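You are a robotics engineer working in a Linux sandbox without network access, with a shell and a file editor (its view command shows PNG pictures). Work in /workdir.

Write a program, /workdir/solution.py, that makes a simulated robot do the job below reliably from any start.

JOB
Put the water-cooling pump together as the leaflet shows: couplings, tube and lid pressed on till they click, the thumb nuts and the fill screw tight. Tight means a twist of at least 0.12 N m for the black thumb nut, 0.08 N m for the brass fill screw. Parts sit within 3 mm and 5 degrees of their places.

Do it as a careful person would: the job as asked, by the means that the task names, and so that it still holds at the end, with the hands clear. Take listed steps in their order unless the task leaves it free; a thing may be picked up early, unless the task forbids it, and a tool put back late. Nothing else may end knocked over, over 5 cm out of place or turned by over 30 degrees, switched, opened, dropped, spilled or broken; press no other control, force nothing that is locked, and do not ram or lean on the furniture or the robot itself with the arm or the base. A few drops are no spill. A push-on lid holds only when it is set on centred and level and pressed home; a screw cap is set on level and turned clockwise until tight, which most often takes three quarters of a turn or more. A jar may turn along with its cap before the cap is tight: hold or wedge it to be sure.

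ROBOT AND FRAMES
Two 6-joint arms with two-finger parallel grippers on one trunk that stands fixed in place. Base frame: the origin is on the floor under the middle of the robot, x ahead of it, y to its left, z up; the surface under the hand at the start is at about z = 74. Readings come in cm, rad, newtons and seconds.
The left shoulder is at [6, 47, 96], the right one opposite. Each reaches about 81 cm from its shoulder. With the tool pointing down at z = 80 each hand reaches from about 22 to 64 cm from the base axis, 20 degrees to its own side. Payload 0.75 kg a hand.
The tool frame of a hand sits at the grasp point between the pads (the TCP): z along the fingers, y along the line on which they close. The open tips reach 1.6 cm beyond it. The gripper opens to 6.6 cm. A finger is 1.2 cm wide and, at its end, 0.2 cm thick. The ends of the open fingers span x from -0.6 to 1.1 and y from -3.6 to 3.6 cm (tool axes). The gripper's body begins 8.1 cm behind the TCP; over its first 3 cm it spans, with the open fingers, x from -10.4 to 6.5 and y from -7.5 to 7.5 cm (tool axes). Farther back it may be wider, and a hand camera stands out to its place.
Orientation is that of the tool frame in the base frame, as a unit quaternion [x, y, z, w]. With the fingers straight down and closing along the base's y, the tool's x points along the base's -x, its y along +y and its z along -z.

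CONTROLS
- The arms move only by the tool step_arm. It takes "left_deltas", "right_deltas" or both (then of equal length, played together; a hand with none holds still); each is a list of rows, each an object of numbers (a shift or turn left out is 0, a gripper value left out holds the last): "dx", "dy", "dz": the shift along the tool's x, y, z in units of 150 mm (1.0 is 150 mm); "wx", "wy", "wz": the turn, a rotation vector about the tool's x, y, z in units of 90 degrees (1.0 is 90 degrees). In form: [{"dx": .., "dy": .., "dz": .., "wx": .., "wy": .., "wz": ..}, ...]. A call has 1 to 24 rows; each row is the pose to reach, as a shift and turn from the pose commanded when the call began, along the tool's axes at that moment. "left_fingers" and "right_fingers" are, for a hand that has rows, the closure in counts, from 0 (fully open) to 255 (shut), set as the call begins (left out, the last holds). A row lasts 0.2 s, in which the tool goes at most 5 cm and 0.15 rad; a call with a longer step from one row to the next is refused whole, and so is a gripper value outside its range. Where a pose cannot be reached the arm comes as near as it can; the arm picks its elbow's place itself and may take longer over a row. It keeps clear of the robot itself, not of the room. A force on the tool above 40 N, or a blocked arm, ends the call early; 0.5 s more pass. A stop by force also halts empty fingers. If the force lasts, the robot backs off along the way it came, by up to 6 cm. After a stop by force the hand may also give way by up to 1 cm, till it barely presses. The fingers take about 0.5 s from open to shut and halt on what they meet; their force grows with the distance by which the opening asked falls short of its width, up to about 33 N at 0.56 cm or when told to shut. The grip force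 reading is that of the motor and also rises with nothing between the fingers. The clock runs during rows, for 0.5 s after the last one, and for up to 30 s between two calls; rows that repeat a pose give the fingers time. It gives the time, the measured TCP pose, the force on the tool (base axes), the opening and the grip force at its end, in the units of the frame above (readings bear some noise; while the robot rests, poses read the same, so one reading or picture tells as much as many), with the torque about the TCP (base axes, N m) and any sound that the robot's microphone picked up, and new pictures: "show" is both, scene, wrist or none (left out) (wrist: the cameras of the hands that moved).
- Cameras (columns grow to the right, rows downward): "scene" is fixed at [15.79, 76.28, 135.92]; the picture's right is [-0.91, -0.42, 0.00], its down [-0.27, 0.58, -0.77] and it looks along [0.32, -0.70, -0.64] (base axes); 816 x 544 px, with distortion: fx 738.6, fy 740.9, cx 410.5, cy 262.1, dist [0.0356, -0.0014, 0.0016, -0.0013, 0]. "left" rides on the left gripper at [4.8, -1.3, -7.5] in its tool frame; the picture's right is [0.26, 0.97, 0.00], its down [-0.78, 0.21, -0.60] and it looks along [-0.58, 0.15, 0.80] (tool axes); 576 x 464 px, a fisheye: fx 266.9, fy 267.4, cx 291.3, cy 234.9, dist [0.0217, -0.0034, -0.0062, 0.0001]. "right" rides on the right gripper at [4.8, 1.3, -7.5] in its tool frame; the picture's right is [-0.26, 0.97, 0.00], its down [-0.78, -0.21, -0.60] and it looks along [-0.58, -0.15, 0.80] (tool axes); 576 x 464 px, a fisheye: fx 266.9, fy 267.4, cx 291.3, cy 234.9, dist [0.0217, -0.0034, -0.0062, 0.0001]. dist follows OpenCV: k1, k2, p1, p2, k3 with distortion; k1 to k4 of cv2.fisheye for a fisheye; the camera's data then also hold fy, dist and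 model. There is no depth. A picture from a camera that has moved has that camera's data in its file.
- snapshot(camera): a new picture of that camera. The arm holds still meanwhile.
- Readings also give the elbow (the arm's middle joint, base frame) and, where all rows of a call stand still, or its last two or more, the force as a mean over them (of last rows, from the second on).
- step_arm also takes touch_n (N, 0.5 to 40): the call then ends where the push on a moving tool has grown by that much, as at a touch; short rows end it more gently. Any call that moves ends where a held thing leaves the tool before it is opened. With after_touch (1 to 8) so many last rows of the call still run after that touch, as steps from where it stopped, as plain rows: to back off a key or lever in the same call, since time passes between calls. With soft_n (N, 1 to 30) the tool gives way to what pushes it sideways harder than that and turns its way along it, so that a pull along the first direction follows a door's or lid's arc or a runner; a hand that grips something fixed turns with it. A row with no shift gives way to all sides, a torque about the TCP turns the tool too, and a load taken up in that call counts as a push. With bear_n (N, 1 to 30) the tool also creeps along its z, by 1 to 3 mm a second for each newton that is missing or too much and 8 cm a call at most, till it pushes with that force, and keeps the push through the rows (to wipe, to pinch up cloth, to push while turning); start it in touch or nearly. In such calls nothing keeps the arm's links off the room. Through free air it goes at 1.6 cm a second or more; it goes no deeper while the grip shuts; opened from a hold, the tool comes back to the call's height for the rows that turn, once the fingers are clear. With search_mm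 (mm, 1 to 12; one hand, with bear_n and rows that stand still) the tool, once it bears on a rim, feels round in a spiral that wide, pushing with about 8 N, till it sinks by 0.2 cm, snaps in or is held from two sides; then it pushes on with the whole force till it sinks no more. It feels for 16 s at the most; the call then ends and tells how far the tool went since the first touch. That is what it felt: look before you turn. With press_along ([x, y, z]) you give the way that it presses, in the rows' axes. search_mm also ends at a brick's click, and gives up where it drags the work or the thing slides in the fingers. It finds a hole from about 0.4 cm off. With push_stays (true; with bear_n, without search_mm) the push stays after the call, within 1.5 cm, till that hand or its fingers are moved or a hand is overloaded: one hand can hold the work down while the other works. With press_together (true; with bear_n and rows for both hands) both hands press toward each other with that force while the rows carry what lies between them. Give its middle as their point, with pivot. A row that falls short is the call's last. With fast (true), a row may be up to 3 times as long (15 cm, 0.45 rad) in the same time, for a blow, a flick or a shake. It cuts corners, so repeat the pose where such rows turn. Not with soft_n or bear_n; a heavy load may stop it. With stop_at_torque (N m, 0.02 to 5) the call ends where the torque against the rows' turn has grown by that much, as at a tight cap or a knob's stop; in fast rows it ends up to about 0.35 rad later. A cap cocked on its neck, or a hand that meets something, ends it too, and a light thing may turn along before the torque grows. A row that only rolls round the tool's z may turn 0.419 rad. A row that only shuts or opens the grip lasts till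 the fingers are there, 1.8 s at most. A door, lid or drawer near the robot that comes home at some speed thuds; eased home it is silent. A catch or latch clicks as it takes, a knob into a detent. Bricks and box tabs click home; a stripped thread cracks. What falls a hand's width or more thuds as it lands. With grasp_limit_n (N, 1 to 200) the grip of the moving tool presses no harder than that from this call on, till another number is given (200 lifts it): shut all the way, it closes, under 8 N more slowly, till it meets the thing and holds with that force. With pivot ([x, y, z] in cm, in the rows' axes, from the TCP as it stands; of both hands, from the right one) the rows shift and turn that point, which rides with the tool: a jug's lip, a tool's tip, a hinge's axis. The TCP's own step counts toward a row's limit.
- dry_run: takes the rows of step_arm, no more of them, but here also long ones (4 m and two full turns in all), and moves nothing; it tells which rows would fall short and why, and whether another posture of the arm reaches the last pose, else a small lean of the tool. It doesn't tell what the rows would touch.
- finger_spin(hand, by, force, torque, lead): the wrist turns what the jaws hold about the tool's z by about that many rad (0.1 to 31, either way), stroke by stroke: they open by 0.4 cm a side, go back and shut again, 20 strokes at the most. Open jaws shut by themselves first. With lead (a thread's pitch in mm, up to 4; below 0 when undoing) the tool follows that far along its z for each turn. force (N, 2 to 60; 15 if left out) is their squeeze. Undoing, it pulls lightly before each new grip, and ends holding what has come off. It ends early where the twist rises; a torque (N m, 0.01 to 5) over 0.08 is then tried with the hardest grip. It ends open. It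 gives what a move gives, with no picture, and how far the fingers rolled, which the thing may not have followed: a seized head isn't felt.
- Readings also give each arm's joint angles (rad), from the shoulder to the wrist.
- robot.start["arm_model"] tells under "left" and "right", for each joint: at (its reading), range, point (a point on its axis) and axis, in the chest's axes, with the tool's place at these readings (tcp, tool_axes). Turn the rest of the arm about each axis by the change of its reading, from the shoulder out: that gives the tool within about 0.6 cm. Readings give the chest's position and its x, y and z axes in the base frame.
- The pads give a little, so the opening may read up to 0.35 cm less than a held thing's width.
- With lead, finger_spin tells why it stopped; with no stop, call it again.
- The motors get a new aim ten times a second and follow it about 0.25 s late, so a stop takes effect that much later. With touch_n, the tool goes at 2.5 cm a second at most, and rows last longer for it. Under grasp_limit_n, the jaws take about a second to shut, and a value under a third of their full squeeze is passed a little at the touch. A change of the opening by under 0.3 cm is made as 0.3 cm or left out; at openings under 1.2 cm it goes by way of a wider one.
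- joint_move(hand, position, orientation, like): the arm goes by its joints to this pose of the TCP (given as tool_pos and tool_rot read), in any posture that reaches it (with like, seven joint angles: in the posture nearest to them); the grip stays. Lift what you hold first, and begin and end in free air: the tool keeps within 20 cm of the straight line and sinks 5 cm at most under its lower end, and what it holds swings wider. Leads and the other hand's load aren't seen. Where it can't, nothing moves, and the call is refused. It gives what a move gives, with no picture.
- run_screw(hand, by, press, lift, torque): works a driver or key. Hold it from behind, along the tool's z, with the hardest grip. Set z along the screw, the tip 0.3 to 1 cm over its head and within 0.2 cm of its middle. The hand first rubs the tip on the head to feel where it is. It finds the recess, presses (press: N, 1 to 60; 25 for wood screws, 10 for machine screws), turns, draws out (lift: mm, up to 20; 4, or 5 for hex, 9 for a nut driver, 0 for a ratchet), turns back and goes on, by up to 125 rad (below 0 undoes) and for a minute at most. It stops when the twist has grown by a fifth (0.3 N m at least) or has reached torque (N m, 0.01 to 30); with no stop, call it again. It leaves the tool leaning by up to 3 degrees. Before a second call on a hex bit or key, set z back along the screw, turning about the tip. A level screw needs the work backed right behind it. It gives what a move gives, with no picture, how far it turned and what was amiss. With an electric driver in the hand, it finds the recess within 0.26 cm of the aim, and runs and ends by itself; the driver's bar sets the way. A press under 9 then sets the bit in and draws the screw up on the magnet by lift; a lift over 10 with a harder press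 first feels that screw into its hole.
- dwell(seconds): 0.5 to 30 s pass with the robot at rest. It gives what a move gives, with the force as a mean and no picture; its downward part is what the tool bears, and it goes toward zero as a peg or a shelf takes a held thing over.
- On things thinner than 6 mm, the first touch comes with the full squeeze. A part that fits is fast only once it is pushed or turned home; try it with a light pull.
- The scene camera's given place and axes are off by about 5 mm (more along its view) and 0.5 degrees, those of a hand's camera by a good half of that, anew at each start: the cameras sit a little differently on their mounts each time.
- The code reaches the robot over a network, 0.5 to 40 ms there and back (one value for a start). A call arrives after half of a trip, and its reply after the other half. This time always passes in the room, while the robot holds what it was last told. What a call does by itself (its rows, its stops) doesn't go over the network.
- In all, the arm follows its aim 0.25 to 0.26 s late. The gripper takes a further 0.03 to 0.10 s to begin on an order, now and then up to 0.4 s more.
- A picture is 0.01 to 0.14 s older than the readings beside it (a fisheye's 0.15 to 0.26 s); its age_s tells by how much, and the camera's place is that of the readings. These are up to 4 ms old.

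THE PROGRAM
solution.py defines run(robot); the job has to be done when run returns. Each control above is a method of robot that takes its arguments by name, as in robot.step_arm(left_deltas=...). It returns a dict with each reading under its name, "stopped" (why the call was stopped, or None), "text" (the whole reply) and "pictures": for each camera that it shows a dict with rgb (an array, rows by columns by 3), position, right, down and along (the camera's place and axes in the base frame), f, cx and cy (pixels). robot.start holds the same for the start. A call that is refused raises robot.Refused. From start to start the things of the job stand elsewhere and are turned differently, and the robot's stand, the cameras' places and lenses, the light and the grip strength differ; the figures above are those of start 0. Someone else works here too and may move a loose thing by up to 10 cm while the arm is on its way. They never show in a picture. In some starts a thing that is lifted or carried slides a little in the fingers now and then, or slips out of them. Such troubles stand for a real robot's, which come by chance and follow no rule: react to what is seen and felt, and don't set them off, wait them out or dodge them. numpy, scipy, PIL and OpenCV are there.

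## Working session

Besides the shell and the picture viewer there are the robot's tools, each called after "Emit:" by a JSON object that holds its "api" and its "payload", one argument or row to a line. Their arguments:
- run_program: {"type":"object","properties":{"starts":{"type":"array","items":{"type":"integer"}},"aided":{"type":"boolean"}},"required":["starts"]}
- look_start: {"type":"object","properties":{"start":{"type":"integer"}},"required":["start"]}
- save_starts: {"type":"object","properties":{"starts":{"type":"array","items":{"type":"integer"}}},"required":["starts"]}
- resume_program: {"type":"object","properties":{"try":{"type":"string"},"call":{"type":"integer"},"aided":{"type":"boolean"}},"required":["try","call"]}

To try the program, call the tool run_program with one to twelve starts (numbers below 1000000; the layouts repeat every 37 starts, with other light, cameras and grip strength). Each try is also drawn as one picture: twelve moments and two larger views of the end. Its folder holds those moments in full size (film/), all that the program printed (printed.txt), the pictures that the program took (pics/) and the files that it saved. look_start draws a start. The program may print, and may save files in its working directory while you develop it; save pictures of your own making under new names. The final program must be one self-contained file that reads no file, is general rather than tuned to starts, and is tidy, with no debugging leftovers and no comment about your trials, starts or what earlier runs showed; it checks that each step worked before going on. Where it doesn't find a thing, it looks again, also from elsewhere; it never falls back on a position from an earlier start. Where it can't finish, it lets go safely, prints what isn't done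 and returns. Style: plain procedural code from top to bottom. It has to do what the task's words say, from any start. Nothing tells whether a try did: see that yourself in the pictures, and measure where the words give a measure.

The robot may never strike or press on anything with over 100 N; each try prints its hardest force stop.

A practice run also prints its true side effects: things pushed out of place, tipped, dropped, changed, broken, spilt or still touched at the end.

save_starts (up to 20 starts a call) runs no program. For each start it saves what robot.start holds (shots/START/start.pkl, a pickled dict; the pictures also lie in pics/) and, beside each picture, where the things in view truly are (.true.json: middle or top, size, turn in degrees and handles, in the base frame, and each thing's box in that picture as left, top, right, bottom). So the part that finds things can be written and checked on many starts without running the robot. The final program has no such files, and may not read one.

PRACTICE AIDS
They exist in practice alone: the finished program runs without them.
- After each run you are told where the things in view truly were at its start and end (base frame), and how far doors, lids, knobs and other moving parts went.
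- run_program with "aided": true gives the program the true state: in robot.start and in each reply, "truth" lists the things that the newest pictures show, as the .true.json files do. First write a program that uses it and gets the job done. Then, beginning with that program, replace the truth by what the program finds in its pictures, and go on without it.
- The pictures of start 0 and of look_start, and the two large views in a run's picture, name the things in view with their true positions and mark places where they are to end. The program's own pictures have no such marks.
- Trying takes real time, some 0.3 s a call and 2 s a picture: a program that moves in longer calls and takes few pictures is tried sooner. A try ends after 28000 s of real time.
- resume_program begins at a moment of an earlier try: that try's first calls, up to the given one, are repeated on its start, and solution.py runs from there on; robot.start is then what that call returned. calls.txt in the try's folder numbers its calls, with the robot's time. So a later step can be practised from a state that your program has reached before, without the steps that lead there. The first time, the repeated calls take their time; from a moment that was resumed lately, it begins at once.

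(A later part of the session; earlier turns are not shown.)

Emit:
{"api": "run_program", "payload": {
  "starts": [21,22,23,24,26,28,29,30],
  "aided": true
}}

```text
start 21: the program ran to its end; ended at 1309 s after 749 calls; force stops 0; side effects: none; picture: runs/050_start21/film.png
truly, at the start (base frame, cm): pump body middle [43.5, 32.8, 77.4], turned 43.0 degrees; orange impeller middle [29.8, 19.5, 75.1], turned -84.0 degrees; red seal ring middle [22.1, 24.3, 75.5], turned -77.0 degrees; white pump top middle [24.2, 4.3, 75.6], turned -89.0 degrees; blue strainer middle [36.7, 14.3, 76.8], turned 76.0 degrees; black thumb nut middle [37.3, 0.9, 74.7], turned -127.0 degrees; black thumb nut middle [24.1, 32.4, 74.7], turned 86.0 degrees; black thumb nut middle [18.9, -9.4, 74.7], turned -95.0 degrees; black thumb nut middle [20.9, -17.1, 74.7], turned -139.0 degrees; chrome hose coupling middle [50.2, -22.6, 74.9], turned -77.0 degrees; chrome hose coupling middle [36.9, -12.9, 74.9], turned 160.0 degrees; clear reservoir tube middle [48.9, 5.9, 76.3], turned 137.0 degrees; black reservoir lid middle [41.0, -6.7, 75.0], turned 15.0 degrees; brass fill screw middle [30.0, -29.6, 75.0], turned -171.0 degrees; fitting holder middle [31.6, -13.0, 74.7], turned -90.0 degrees; seal holder middle [22.1, 24.3, 74.9], turned -77.0 degrees
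truly, at the end (base frame, cm): pump body middle [43.4, 32.9, 77.4], turned 44.0 degrees; white pump top middle [43.3, 32.9, 79.6], turned 44.0 degrees; blue strainer middle [42.0, 31.6, 83.0], turned 157.0 degrees; black thumb nut middle [46.4, 38.5, 81.4], turned -160.0 degrees; black thumb nut middle [24.1, 32.4, 74.7], turned 86.0 degrees; black thumb nut middle [18.9, -9.4, 74.7], turned -95.0 degrees; black thumb nut middle [20.9, -17.1, 74.7], turned -139.0 degrees; chrome hose coupling middle [44.3, 36.0, 81.2], turned -162.0 degrees; chrome hose coupling middle [36.9, -12.9, 74.9], turned 160.0 degrees; clear reservoir tube middle [42.0, 31.6, 84.7], turned 130.0 degrees; black reservoir lid middle [42.0, 31.6, 89.5], turned 76.0 degrees; brass fill screw middle [42.0, 31.6, 91.4], turned 98.0 degrees; key switch middle [29.7, -41.9, 75.5], turned -90.0 degrees; key switch middle [29.7, -45.5, 75.5], turned -90.0 degrees; key switch middle [33.5, -41.9, 75.5], turned -90.0 degrees; key switch middle [29.7, -49.1, 75.5], turned -90.0 degrees
9 mounted; 8 mishaps

start 22: the program ran to its end; ended at 1419 s after 757 calls; force stops 0; side effects: none; picture: runs/050_start22/film.png
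truly, at the start (base frame, cm): pump body middle [46.2, 0.9, 77.4], turned 162.0 degrees; orange impeller middle [27.7, -7.1, 75.1], turned -21.0 degrees; red seal ring middle [33.2, 29.8, 75.5], turned -90.0 degrees; white pump top middle [38.9, 14.2, 75.6], turned 7.0 degrees; blue strainer middle [46.3, -34.9, 76.8], turned 33.0 degrees; black thumb nut middle [32.6, -10.9, 74.7], turned -103.0 degrees; black thumb nut middle [30.1, -33.8, 74.7], turned 126.0 degrees; black thumb nut middle [25.5, -12.3, 74.7], turned -116.0 degrees; black thumb nut middle [44.8, -27.6, 74.7], turned -165.0 degrees; chrome hose coupling middle [29.4, 6.8, 74.9], turned 144.0 degrees; chrome hose coupling middle [42.5, -22.9, 74.9], turned -148.0 degrees; clear reservoir tube middle [56.3, -38.0, 76.3], turned -45.0 degrees; black reservoir lid middle [50.6, -14.2, 75.0], turned -153.0 degrees; brass fill screw middle [24.4, -28.0, 75.0], turned 119.0 degrees; fitting holder middle [36.6, -23.0, 74.7], turned -90.0 degrees; seal holder middle [33.2, 29.8, 74.9], turned -90.0 degrees
truly, at the end (base frame, cm): pump body middle [33.0, -1.6, 77.4], turned 160.0 degrees; white pump top middle [32.9, -1.6, 79.6], turned 160.0 degrees; blue strainer middle [34.6, -2.2, 83.0], turned -145.0 degrees; black thumb nut middle [26.6, -1.3, 81.4], turned 73.0 degrees; black thumb nut middle [30.1, -33.8, 74.7], turned 126.0 degrees; black thumb nut middle [25.5, -12.3, 74.7], turned -116.0 degrees; black thumb nut middle [44.8, -27.6, 74.7], turned -165.0 degrees; chrome hose coupling middle [46.6, 29.7, 74.9], turned -143.0 degrees; chrome hose coupling middle [29.6, -2.0, 81.2], turned 162.0 degrees; clear reservoir tube middle [34.6, -2.2, 84.7], turned -159.0 degrees; black reservoir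 lid middle [34.6, -2.2, 89.5], turned -119.0 degrees; brass fill screw middle [34.6, -2.2, 91.4], turned 0.0 degrees; key switch middle [34.7, -51.9, 75.5], turned -90.0 degrees; key switch middle [38.5, -51.9, 75.5], turned -90.0 degrees; key switch middle [34.7, -55.5, 75.5], turned -90.0 degrees; seal holder middle [33.2, 29.8, 74.9], turned -90.0 degrees
9 mounted; 7 mishaps

start 23: the program ran to its end; ended at 1918 s after 1188 calls; force stops 0; side effects: none; picture: runs/050_start23/film.png
truly, at the start (base frame, cm): pump body middle [50.2, -7.0, 77.4], turned -4.0 degrees; orange impeller middle [32.8, -18.2, 75.1], turned 174.0 degrees; red seal ring middle [30.2, 14.3, 75.5], turned -83.0 degrees; white pump top middle [45.0, 19.4, 75.6], turned 89.0 degrees; blue strainer middle [61.0, -24.5, 76.8], turned 107.0 degrees; black thumb nut middle [42.3, 4.0, 74.7], turned -141.0 degrees; black thumb nut middle [35.9, -3.5, 74.7], turned 179.0 degrees; black thumb nut middle [27.9, -24.8, 74.7], turned 34.0 degrees; black thumb nut middle [27.4, -6.4, 74.7], turned 114.0 degrees; chrome hose coupling middle [50.4, -20.0, 74.9], turned -49.0 degrees; chrome hose coupling middle [37.9, 10.3, 74.9], turned 57.0 degrees; clear reservoir tube middle [29.4, -38.2, 76.3], turned -89.0 degrees; black reservoir lid middle [53.8, -29.7, 75.0], turned -85.0 degrees; brass fill screw middle [50.7, -39.7, 75.0], turned 102.0 degrees; fitting holder middle [41.6, -28.0, 74.7], turned -90.0 degrees; seal holder middle [30.2, 14.3, 74.9], turned -83.0 degrees
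truly, at the end (base frame, cm): pump body middle [34.8, -6.5, 77.4], turned -80.0 degrees; orange impeller middle [33.5, -15.8, 75.5], turned -168.0 degrees; red seal ring middle [30.2, 14.3, 75.5], turned -83.0 degrees; white pump top middle [45.0, 19.4, 75.6], turned 89.0 degrees; blue strainer middle [61.0, -24.5, 76.8], turned 107.0 degrees; black thumb nut middle [42.3, 4.0, 74.7], turned -141.0 degrees; black thumb nut middle [34.4, 25.7, 74.7], turned -87.0 degrees; black thumb nut middle [54.5, -35.8, 74.7], turned -46.0 degrees; black thumb nut middle [58.6, -37.6, 74.7], turned 57.0 degrees; chrome hose coupling middle [46.7, -39.9, 75.7], turned -113.0 degrees; chrome hose coupling middle [37.9, 10.3, 74.9], turned 57.0 degrees; clear reservoir tube middle [52.4, -17.9, 78.5], turned 163.0 degrees; black reservoir lid middle [53.8, -29.7, 75.0], turned -85.0 degrees; brass fill screw middle [50.7, -39.7, 75.0], turned 102.0 degrees; key switch middle [39.7, -56.9, 75.5], turned -90.0 degrees; key switch middle [39.7, -60.5, 75.5], turned -90.0 degrees
0 mounted; 8 mishaps

start 24: the program ran to its end; ended at 1557 s after 825 calls; force stops 0; side effects: none; picture: runs/050_start24/film.png
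truly, at the start (base frame, cm): pump body middle [41.5, 14.1, 77.4], turned -98.0 degrees; orange impeller middle [51.9, 1.5, 75.1], turned -88.0 degrees; red seal ring middle [37.5, 35.8, 75.5], turned -78.0 degrees; white pump top middle [52.7, 29.5, 75.6], turned -90.0 degrees; blue strainer middle [27.4, 19.8, 76.8], turned 141.0 degrees; black thumb nut middle [51.6, -7.3, 74.7], turned 130.0 degrees; black thumb nut middle [42.7, -20.3, 74.7], turned -132.0 degrees; black thumb nut middle [27.7, -19.5, 74.7], turned 73.0 degrees; black thumb nut middle [44.4, -12.9, 74.7], turned 178.0 degrees; chrome hose coupling middle [43.3, 0.9, 74.9], turned 146.0 degrees; chrome hose coupling middle [52.6, 15.3, 74.9], turned 150.0 degrees; clear reservoir tube middle [33.4, -28.4, 76.3], turned 75.0 degrees; black reservoir lid middle [49.0, -22.4, 75.0], turned -61.0 degrees; brass fill screw middle [27.8, 6.6, 75.0], turned -55.0 degrees; seal holder middle [37.5, 35.8, 74.9], turned -78.0 degrees; fitting holder middle [36.6, -13.0, 74.7], turned -90.0 degrees
truly, at the end (base frame, cm): pump body middle [41.5, 14.1, 77.4], turned -98.0 degrees; white pump top middle [41.5, 14.0, 79.6], turned -98.0 degrees; blue strainer middle [41.8, 15.8, 83.0], turned 104.0 degrees; black thumb nut middle [51.6, -7.3, 74.7], turned 130.0 degrees; black thumb nut middle [42.5, 7.8, 81.4], turned 45.0 degrees; black thumb nut middle [27.7, -19.5, 74.7], turned 73.0 degrees; black thumb nut middle [44.4, -12.9, 74.7], turned 178.0 degrees; chrome hose coupling middle [43.3, 0.9, 74.9], turned 146.0 degrees; chrome hose coupling middle [42.6, 10.9, 81.1], turned -76.0 degrees; clear reservoir tube middle [41.8, 15.8, 84.7], turned -176.0 degrees; black reservoir lid middle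 [41.8, 15.8, 89.5], turned -85.0 degrees; brass fill screw middle [41.8, 15.8, 91.4], turned 170.0 degrees; key switch middle [34.7, -41.9, 75.5], turned -90.0 degrees; key switch middle [34.7, -45.5, 75.5], turned -90.0 degrees; key switch middle [34.7, -49.1, 75.5], turned -90.0 degrees; key switch middle [38.5, -41.9, 75.5], turned -90.0 degrees
9 mounted; 7 mishaps

start 26: the program ran to its end; ended at 1695 s after 915 calls; force stops 0; side effects: none; picture: runs/050_start26/film.png
truly, at the start (base frame, cm): pump body middle [46.4, -2.3, 77.4], turned -91.0 degrees; orange impeller middle [35.8, 15.9, 75.1], turned -88.0 degrees; red seal ring middle [34.1, 24.2, 75.5], turned -74.0 degrees; white pump top middle [50.8, 15.6, 75.6], turned -94.0 degrees; blue strainer middle [32.2, -30.9, 76.8], turned -81.0 degrees; black thumb nut middle [32.1, -19.6, 74.7], turned 14.0 degrees; black thumb nut middle [37.0, -6.2, 74.7], turned -56.0 degrees; black thumb nut middle [40.2, 8.8, 74.7], turned 145.0 degrees; black thumb nut middle [56.3, -25.4, 74.7], turned 58.0 degrees; chrome hose coupling middle [49.3, -20.2, 74.9], turned 78.0 degrees; chrome hose coupling middle [31.9, 10.2, 74.9], turned 138.0 degrees; clear reservoir tube middle [29.0, -6.0, 76.3], turned -178.0 degrees; black reservoir lid middle [56.1, -13.6, 75.0], turned 167.0 degrees; brass fill screw middle [38.5, -35.5, 75.0], turned -116.0 degrees; seal holder middle [34.1, 24.2, 74.9], turned -74.0 degrees; fitting holder middle [41.6, -23.0, 74.7], turned -90.0 degrees
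truly, at the end (base frame, cm): pump body middle [32.5, -4.5, 77.4], turned -105.0 degrees; white pump top middle [32.5, -4.5, 79.6], turned -105.0 degrees; blue strainer middle [32.9, -2.8, 83.0], turned 160.0 degrees; black thumb nut middle [32.8, -10.9, 81.4], turned -103.0 degrees; black thumb nut middle [51.0, -35.6, 74.7], turned -106.0 degrees; black thumb nut middle [40.2, 8.8, 74.7], turned 145.0 degrees; black thumb nut middle [56.3, -25.4, 74.7], turned 58.0 degrees; chrome hose coupling middle [33.2, -7.8, 81.2], turned 18.0 degrees; chrome hose coupling middle [31.6, 10.1, 74.9], turned -135.0 degrees; clear reservoir tube middle [32.9, -2.8, 84.7], turned 23.0 degrees; black reservoir lid middle [32.9, -2.8, 89.5], turned -150.0 degrees; brass fill screw middle [32.9, -2.8, 91.4], turned 123.0 degrees; key switch middle [39.7, -51.9, 75.5], turned -90.0 degrees; key switch middle [43.5, -51.9, 75.5], turned -90.0 degrees; switch holder middle [41.6, -55.5, 74.6], turned -90.0 degrees; seal holder middle [34.1, 24.2, 74.9], turned -74.0 degrees
9 mounted; 10 mishaps

start 28: the program ran to its end; ended at 2951 s after 1367 calls; force stops 0; side effects: none; picture: runs/050_start28/film.png
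truly, at the start (base frame, cm): pump body middle [54.8, 12.7, 77.4], turned -151.0 degrees; orange impeller middle [41.8, 33.1, 75.1], turned -71.0 degrees; red seal ring middle [43.1, 41.7, 75.5], turned -82.0 degrees; white pump top middle [32.0, 19.5, 75.6], turned 60.0 degrees; blue strainer middle [49.7, -13.9, 76.8], turned -170.0 degrees; black thumb nut middle [54.8, -20.8, 74.7], turned 41.0 degrees; black thumb nut middle [29.9, -11.2, 74.7], turned 78.0 degrees; black thumb nut middle [61.6, 1.4, 74.7], turned -87.0 degrees; black thumb nut middle [34.3, -17.2, 74.7], turned 133.0 degrees; chrome hose coupling middle [58.7, -11.5, 74.9], turned 63.0 degrees; chrome hose coupling middle [35.9, 0.9, 74.9], turned 52.0 degrees; clear reservoir tube middle [51.2, -3.0, 76.3], turned -85.0 degrees; black reservoir lid middle [35.6, -29.1, 75.0], turned -90.0 degrees; brass fill screw middle [48.4, -22.4, 75.0], turned -174.0 degrees; fitting holder middle [41.6, -13.0, 74.7], turned -90.0 degrees; key switch middle [39.7, -41.9, 75.5], turned -90.0 degrees
truly, at the end (base frame, cm): pump body middle [46.3, 20.1, 77.4], turned -134.0 degrees; white pump top middle [46.3, 20.2, 79.6], turned -133.0 degrees; blue strainer middle [47.6, 21.5, 83.0], turned 169.0 degrees; black thumb nut middle [54.8, -20.8, 74.7], turned 41.0 degrees; black thumb nut middle [29.9, -11.2, 74.7], turned 78.0 degrees; black thumb nut middle [61.6, 1.4, 74.7], turned -87.0 degrees; black thumb nut middle [43.5, 14.4, 81.4], turned -9.0 degrees; chrome hose coupling middle [45.3, 17.0, 81.2], turned 81.0 degrees; chrome hose coupling middle [35.9, 0.9, 74.9], turned 52.0 degrees; clear reservoir tube middle [47.6, 21.5, 84.7], turned -179.0 degrees; black reservoir lid middle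 [47.6, 21.5, 89.5], turned -40.0 degrees; brass fill screw middle [30.7, 10.4, 75.0], turned -10.0 degrees; fitting holder middle [41.6, -13.0, 74.7], turned -90.0 degrees; key switch middle [39.7, -41.9, 75.5], turned -90.0 degrees; key switch middle [39.7, -45.5, 75.5], turned -90.0 degrees; key switch middle [39.7, -49.1, 75.5], turned -90.0 degrees
n run
    assemble()
    ~~~~~~~~^^
  File "/workdir/src/i_job.py", line 438, in assemble
    mark(name)
    ~~~~^^^^^^
  File "/workdir/hx.py", line 71, in mark
    if len(LAST.get('msgs',[]))>=LIMIT['mishaps'] or LAST['t']>LIMIT['t']: raise RuntimeError('dev guard')
                                                                           ^^^^^^^^^^^^^^^^^^^^^^^^^^^^^^^
RuntimeError: dev guard

8 mounted; 13 mishaps

start 29: the program ran to its end; ended at 1497 s after 794 calls; force stops 0; side effects: none; picture: runs/050_start29/film.png
truly, at the start (base frame, cm): pump body middle [46.8, 21.1, 77.4], turned 101.0 degrees; orange impeller middle [50.6, 4.3, 75.1], turned -19.0 degrees; red seal ring middle [34.4, 30.4, 75.5], turned -75.0 degrees; white pump top middle [34.3, 13.8, 75.6], turned -96.0 degrees; blue strainer middle [31.7, -11.0, 76.8], turned -4.0 degrees; black thumb nut middle [24.5, 1.5, 74.7], turned 114.0 degrees; black thumb nut middle [40.2, -31.1, 74.7], turned -106.0 degrees; black thumb nut middle [30.6, -23.5, 74.7], turned -129.0 degrees; black thumb nut middle [34.4, -31.3, 74.7], turned 14.0 degrees; chrome hose coupling middle [51.0, -34.6, 74.9], turned 65.0 degrees; chrome hose coupling middle [25.3, -13.1, 74.9], turned -153.0 degrees; clear reservoir tube middle [34.6, -1.0, 76.3], turned 20.0 degrees; black reservoir lid middle [45.0, -22.1, 75.0], turned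 -26.0 degrees; brass fill screw middle [63.0, -23.9, 75.0], turned -80.0 degrees; fitting holder middle [36.6, -18.0, 74.7], turned -90.0 degrees; seal holder middle [34.4, 30.4, 74.9], turned -75.0 degrees
truly, at the end (base frame, cm): pump body middle [46.5, 21.3, 77.4], turned 104.0 degrees; white pump top middle [46.5, 21.2, 79.6], turned 104.0 degrees; blue strainer middle [46.9, 19.4, 83.0], turned 102.0 degrees; black thumb nut middle [24.5, 1.5, 74.7], turned 114.0 degrees; black thumb nut middle [40.2, -31.1, 74.7], turned -106.0 degrees; black thumb nut middle [43.2, 26.7, 81.4], turned 101.0 degrees; black thumb nut middle [34.4, -31.3, 74.7], turned 14.0 degrees; chrome hose coupling middle [51.0, -34.6, 74.9], turned 65.0 degrees; chrome hose coupling middle [44.3, 23.7, 81.1], turned -118.0 degrees; clear reservoir tube middle [46.9, 19.4, 84.7], turned 0.0 degrees; black reservoir lid middle [46.9, 19.4, 89.5], turned -94.0 degrees; brass fill screw middle [46.9, 19.4, 91.4], turned 179.0 degrees; key switch middle [34.7, -46.9, 75.5], turned -90.0 degrees; key switch middle [34.7, -50.5, 75.5], turned -90.0 degrees; key switch middle [38.5, -46.9, 75.5], turned -90.0 degrees; key switch middle [34.7, -54.1, 75.5], turned -90.0 degrees
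9 mounted; 7 mishaps

start 30: the program ran to its end; ended at 2177 s after 885 calls; force stops 0; side effects: pump top is still touched; picture: runs/050_start30/film.png
truly, at the start (base frame, cm): pump body middle [37.8, -6.6, 77.4], turned -91.0 degrees; orange impeller middle [60.1, 12.8, 75.1], turned -70.0 degrees; red seal ring middle [42.9, 26.0, 75.5], turned -111.0 degrees; white pump top middle [42.4, 11.7, 75.6], turned 80.0 degrees; blue strainer middle [52.5, 2.4, 76.8], turned -116.0 degrees; black thumb nut middle [49.6, -2.2, 74.7], turned -106.0 degrees; black thumb nut middle [48.1, -16.6, 74.7], turned 55.0 degrees; black thumb nut middle [26.8, -15.9, 74.7], turned 179.0 degrees; black thumb nut middle [23.9, -43.8, 74.7], turned 149.0 degrees; chrome hose coupling middle [29.3, -40.8, 74.9], turned -85.0 degrees; chrome hose coupling middle [51.3, -32.6, 74.9], turned 28.0 degrees; clear reservoir tube middle [47.5, -23.4, 76.3], turned -91.0 degrees; black reservoir lid middle [29.2, -24.3, 75.0], turned 84.0 degrees; brass fill screw middle [25.2, -34.6, 75.0], turned -28.0 degrees; fitting holder middle [36.6, -28.0, 74.7], turned -90.0 degrees; key switch middle [38.5, -56.9, 75.5], turned -90.0 degrees
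truly, at the end (base frame, cm): pump body middle [30.6, -5.0, 77.4], turned -93.0 degrees; orange impeller middle [30.7, -3.1, 77.9], turned -123.0 degrees; red seal ring middle [30.7, -3.2, 78.2], turned -170.0 degrees; white pump top middle [19.0, -5.7, 74.1], turned -90.0 degrees; blue strainer middle [52.5, 2.4, 76.8], turned -116.0 degrees; black thumb nut middle [49.6, -2.2, 74.7], turned -106.0 degrees; black thumb nut middle [48.1, -16.6, 74.7], turned 55.0 degrees; black thumb nut middle [26.8, -15.9, 74.7], turned 179.0 degrees; black thumb nut middle [23.9, -43.8, 74.7], turned 149.0 degrees; chrome hose coupling middle [29.3, -40.8, 74.9], turned -85.0 degrees; chrome hose coupling middle [51.3, -32.6, 74.9], turned 28.0 degrees; clear reservoir tube middle [47.5, -23.4, 76.3], turned -91.0 degrees; black reservoir lid middle [29.2, -24.3, 75.0], turned 84.0 degrees; brass fill screw middle [25.2, -34.6, 75.0], turned -28.0 degrees; key switch middle [34.7, -56.9, 75.5], turned -90.0 degrees; key switch middle [38.5, -56.9, 75.5], turned -90.0 degrees
2 mounted; 9 mishaps
```

```bash
cd /workdir; for s in 21 22 23 24 26 28 29 30; do echo "== $s"; grep -E "DROP|PRINT|CRASH|  > " runs/050_start$s/log.txt | grep -v "let fall\|snap" | cut -c1-150; done
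```

```text
== 21
  60 DROP impeller [30.71 19.   81.76]
 187 DROP top [43.94 21.52 83.98]
 247 DROP nut 1 [47.14 17.   83.96]
 248   > ['heard: thud']
 297 PRINT coupling 1: the coupling 1 is not where it was
 332 DROP coupling 1 [ 45.88 -27.38  77.82]
 496 DROP tube [42.5   8.89 78.53]
 605 DROP lid [41.38 -6.63 80.59]
 701 DROP screw [27.32  7.76 78.43]
 749 PRINT The pump is assembled.
== 22
 106 DROP impeller [33.78 -1.54 82.  ]
 257 DROP ring [38.39  6.23 83.99]
 258   > ['heard: thud']
 315 DROP top [37.48  7.99 84.19]
 409 DROP nut 1 [27.08 -1.3  83.79]
 455 DROP coupling 1 [ 51.56 -26.94  77.71]
 547 DROP strainer [ 44.11 -16.34  86.42]
 548   > ['heard: thud']
 710 DROP screw [ 24.83 -27.65  80.75]
 757 PRINT The pump is assembled.
== 23
 132 DROP impeller [ 34.27 -14.47  83.99]
 133   > ['heard: thud']
 247 DROP tube [ 47.91 -17.5   81.74]
 435 PRINT impeller: the impeller does not get to the pump
 592 PRINT impeller: the impeller does not get to the pump
 750 PRINT impeller: the impeller does not get to the pump
 874 PRINT impeller: the fingers do not get down to the tube
1033 PRINT impeller: the impeller does not get to the pump
1184 PRINT impeller: the impeller does not get to the pump
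1188 PRINT Not done: impeller, ring, top, nut 1, coupling 1, strainer, tube, lid, screw
== 24
  61 DROP impeller [56.72 29.4  80.11]
  99 PRINT impeller: the impeller is not where it was
 258 DROP top [43.87 12.95 84.14]
 411 DROP nut 1 [ 43.51 -20.47  81.31]
 543 DROP coupling 1 [51.24 35.93 81.12]
 647 DROP tube [26.67 -8.99 80.32]
 720 DROP lid [ 49.35 -22.75  81.45]
 825 PRINT The pump is assembled.
== 26
  78 PRINT impeller: the tube is not where it was
 107 DROP tube [37.8   3.94 83.71]
 185 DROP impeller [35.22  1.36 83.93]
 342 DROP top [32.44 -4.51 84.28]
 347   > ['stopped in row 6 (left hand): the held thing left the tool; the commanded pose is now the measured one']
 347 PRINT top: stopped in row 6 (left hand): the held thing left the tool; the commanded pose is now the measured one
 406 PRINT top: the top has slid in the fingers
 490 DROP nut 1 [ 33.02 -17.93  83.7 ]
 544 DROP coupling 1 [ 49.29 -20.13  79.79]
 771 DROP lid [ 56.29 -13.83  80.5 ]
 842 DROP screw [ 38.61 -35.54  81.25]
 915 PRINT The pump is assembled.
== 28
  66 PRINT impeller: the impeller is not where it was
  91 DROP impeller [48.7  20.95 83.9 ]
 137 DROP ring [48.52 21.25 83.01]
 209 DROP top [32.63 19.09 82.15]
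 273 DROP nut 1 [34.3   0.88 77.67]
 342 DROP coupling 1 [31.85  9.48 81.14]
 473 DROP strainer [31.05  5.63 82.5 ]
 534 DROP tube [51.26 -3.84 81.41]
 634 DROP lid [31.36  5.83 77.51]
 724 PRINT screw: the screw is not where it was
 801 DROP screw [43.43 16.8  93.73]
 802   > ['heard: thud']
1016 PRINT screw: the screw does not go in
1183 PRINT screw: the screw does not go in
1365 PRINT screw: the screw does not go in
1367 CRASH Traceback (most recent call last):
== 29
 140 PRINT impeller: the coupling 2 is nowhere to be seen
 156 DROP impeller [50.87  3.88 81.74]
 263 DROP top [38.83 18.19 84.06]
 349 DROP nut 1 [31.03  3.08 82.07]
 415 DROP coupling 1 [ 25.34 -13.36  80.02]
 538 DROP strainer [31.71 -5.42 84.33]
 610 DROP tube [33.02  9.87 80.58]
 794 PRINT The pump is assembled.
== 30
  80 DROP impeller [32.31 11.84 81.81]
 173 DROP top [28.21 -4.94 84.19]
 280 PRINT top: the top is nowhere to be seen
 380 PRINT top: the top is nowhere to be seen
 480 PRINT top: the top is nowhere to be seen
 581 PRINT top: the top is nowhere to be seen
 681 PRINT top: the top is nowhere to be seen
 781 PRINT top: the top is nowhere to be seen
 881 PRINT top: the top is nowhere to be seen
 885 PRINT Not done: top, nut 1, coupling 1, strainer, tube, lid, screw
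```

```bash
cd /workdir && wc -l src/*.py && cat hx.py
```

```text
    88 src/a_geom.py
    75 src/b_models.py
   320 src/c_vision.py
   138 src/d_arm.py
    91 src/e_move.py
   128 src/f_see.py
   415 src/g_plan.py
   251 src/h_afind.py
   398 src/h_handle.py
   463 src/i_job.py
  2367 total
"""Dev harness: runs src/ with logging, truth comparisons and checkpoints."""
import glob,pickle,sys,time,os,traceback
SRC=os.environ.get('SRC','/workdir/src')
for f in sorted(glob.glob(SRC+'/[a-y]_*.py')): exec(compile(open(f).read(),f,'exec'))
np.set_printoptions(suppress=True,precision=2,linewidth=200)
N=[0];TRUTH={'all':[],'now':[]};LOOKLOG=[];MOVELOG=[];OUT=[None];LAST={}
KIND={'pump body':'body','orange impeller':'impeller','red seal ring':'ring','white pump top':'top','blue strainer':'strainer','black thumb nut':'nut','chrome hose coupling':'coupling','clear reservoir tube':'tube','black reservoir lid':'lid','brass fill screw':'screw','fitting holder':'fitting holder','seal holder':'seal holder'}
def log(*a):
    if OUT[0] is None: OUT[0]=open('log.txt','a')
    print(f"{N[0]:4d}",*[round(float(x),2) if isinstance(x,(float,np.floating)) else x for x in a],file=OUT[0],flush=True)
note=log
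_print=print
def print(*a,**k):
    if 'file' in k: return _print(*a,**k)
    log('PRINT',*a);LAST.setdefault('msgs',[]).append(f"{N[0]} "+' '.join(map(str,a)))
_call=call
def call(control,**a):
    N[0]+=1;r=_call(control,**a);LAST['r']=r;LAST['t']=r.get('t',LAST.get('t'))
    if r.get('truth') and control=='snapshot':
        TRUTH['now']=r['truth']
        for t in r['truth']:
            if t['name']=='pump body': TRUTH['b']=t
    extra=[l for l in r['text'].split('\n') if l and not l.startswith(('t:','left_','right_','chest','left joints','right joints','truth','stops so far'))]
    if control=='step_arm' and (extra or r['stopped']) and not any('torque grew' in x for x in extra): log('  >',[x[:200] for x in extra] or r['stopped'])
    if control=='step_arm':
        h='left' if 'left_deltas' in a else 'right';MOVELOG.append((N[0],h,ARM[h]['q'].copy(),ARM[h]['force'].copy(),ARM[h]['width'],ARM[h]['held']))
    return r
def pose_of(name): return THINGS[name] if name in THINGS else THINGS['body']@frame(MOUNTED[name])
def truth_of(name):
    C=[t for t in TRUTH['now'] if KIND.get(t['name'])==kind(name)]
    return min(C,key=lambda t:norm(np.array(t['centre'])-middle(name,pose_of(name)))) if C else None
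def seen(tag,name,*a):
    fresh=LAST['r'].get('pictures');off=at(inv(THINGS['body']),pose_of(name)[:3,3])-SEATS[name]
    if not fresh and tag in SNAP and TRUTH['now']: call('snapshot',camera=STATE['busy']);fresh=True
    t=truth_of(name) if fresh else None;s=''
    if t and 'b' in TRUTH:
        b=TRUTH['b'];B=frame(b['centre'][:2]+[74],spin(b['yaw']*DEG));p=at(inv(B),t['centre'][:2]+[t['foot_top_z'][0]])-SEATS[name]
        e=tool(STATE['busy'])[:3,:3].T@THINGS['body'][:3,:3]@(off-p)
        s=f"TRUE {p} tilt {t['tilt']} yaw {t['yaw']-b['yaw']:.0f} ERR {e} {STATE['busy']}"
    log(tag,name,off,*a,s)
SNAP=set()
def draw(pic,items,z=2,gamma=.7):
    im=(255*(pic['rgb'][...,::-1]/255.)**gamma).astype(np.uint8)
    im=cv2.resize(im,None,fx=z,fy=z,interpolation=cv2.INTER_CUBIC)
    for k,(sh,T) in enumerate(items):
        e=edges(pic,sh,T,[it for j,it in enumerate(items) if j!=k])
        for u in e['pixels']: cv2.circle(im,tuple(((u+.5)*z-.5).round().astype(int)),1 if z>2 else 0,(255,0,255) if k==0 else (0,255,255),-1)
    return im
def show(pic,*names):
    for d in LOOKLOG[::-1]:
        if d['n']==pic['n']: d.update(after={k:v.copy() for k,v in THINGS.items()},names=names);break
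_shoot=shoot;_develop=develop
def shoot(h):
    shot=_shoot(h);a=ARM[h];shot['n']=N[0]
    os.makedirs('raw',exist_ok=True);cv2.imwrite(f'raw/{N[0]:04d}.png',shot['rgb'][:390,:,::-1],[cv2.IMWRITE_PNG_COMPRESSION,1])
    LOOKLOG.append(dict(n=N[0],hand=h,shot={k:v for k,v in shot.items() if k!='rgb'},q=a['q'].copy(),w=a['width'],held=a['held'],grip=a.get('grip'),taken=a.get('taken'),things={k:v.copy() for k,v in THINGS.items()},mounted=dict(MOUNTED),truth=LAST['r'].get('truth')))
    return shot
def develop(shot):
    pic=_develop(shot);pic['n']=shot.get('n');h=shot['hand']
    for d in LOOKLOG[::-1]:
        if d['n']==pic['n']: d.update(T=pic['T'],tool=pic['T']@inv(ARM[h]['mount']),gain=ARM[h]['gain']);break
    return pic
def survey_shots(run):
    raw(run,10);out=[]
    for d in LAST['looks'][:20]: out.append({**d['shot'],'rgb':cv2.imread(f"/workdir/runs/{run}/raw/{d['n']:04d}.png")[...,::-1],'hand':d['hand'],'q':d['q'],'opening':d['w'],'n':d['n']})
    return out
def state(): return (ARM,THINGS,MOUNTED,LAST_SEEN,OBSTACLES,FAILED,N,TRUTH,TURNED)
def save_logs(): pickle.dump((LOOKLOG,MOVELOG),open('logs.pkl','wb'))
LIMIT={'mishaps':9,'t':3200}
def mark(name):
    if len(LAST.get('msgs',[]))>=LIMIT['mishaps'] or LAST['t']>LIMIT['t']: raise RuntimeError('dev guard')
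    log('=====',name,'t',LAST['t'],'cpu',time.process_time());os.makedirs('ck',exist_ok=True)
    pickle.dump((state(),{k:v for k,v in STATE.items() if k!='robot'}),open(f"ck/{N[0]}_{LAST['t']:.1f}_{ARM['left']['q'].sum()+ARM['right']['q'].sum():.3f}.pkl",'wb'));save_logs()
def restore(f):
    old,st=pickle.load(open(f,'rb'));STATE.update(st)
    for a,b in zip(state(),old): a.clear();a.update(b) if isinstance(a,dict) else a.extend(b)
def resume(robot):
    STATE['robot']=robot;s=robot.start;LAST['t']=s['t'];LAST['r']=s
    for f in sorted(glob.glob('/workdir/runs/*/ck/*.pkl'),key=lambda f:abs(float(os.path.basename(f).split('_')[1])-s['t']))[:20]:
        restore(f)
        if all(norm(forward(h,ARM[h]['q'])[:3,3]-s[h+'_tool_pos'])<.1 for h in HANDS): log('resumed',f);return
    raise SystemExit('no checkpoint')
def main(robot,upto=None):
    try:
        if robot.start['t']>0: resume(robot);assemble();finish()
        else: run(robot)
    except Exception: log('CRASH',traceback.format_exc());_print(traceback.format_exc()[-400:])
    save_logs();log('END t',LAST['t'],'cpu',time.process_time())
    _print(len(MOUNTED),'mounted;',len(LAST.get('msgs',[]))-1,'mishaps')
def raw(run,n,after=True):
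    if LAST.get('run')!=run:
        LAST['run']=run;LAST['looks']=pickle.load(open(f'/workdir/runs/{run}/logs.pkl','rb'))[0]
        restore(max(glob.glob(f'/workdir/runs/{run}/ck/*.pkl'),key=lambda f:int(os.path.basename(f).split('_')[0])))
    d=min(LAST['looks'],key=lambda d:abs(d['n']-n));rgb=cv2.imread(f"/workdir/runs/{run}/raw/{d['n']:04d}.png")[...,::-1]
    pic=prepare({**d['shot'],'rgb':rgb},d['gain']);pic.update(T=d['T'],hand=d['hand'],q=d['q'],n=d['n']);hide_fingers(pic,d['tool'],d['w'])
    THINGS.clear();THINGS.update(d.get('after',d['things']) if after else d['things']);MOUNTED.clear();MOUNTED.update(d['mounted'])
    ARM[d['hand']].update(q=d['q'],width=d['w'],held=d['held'],grip=d['grip'],taken=d['taken']);return pic,d
```

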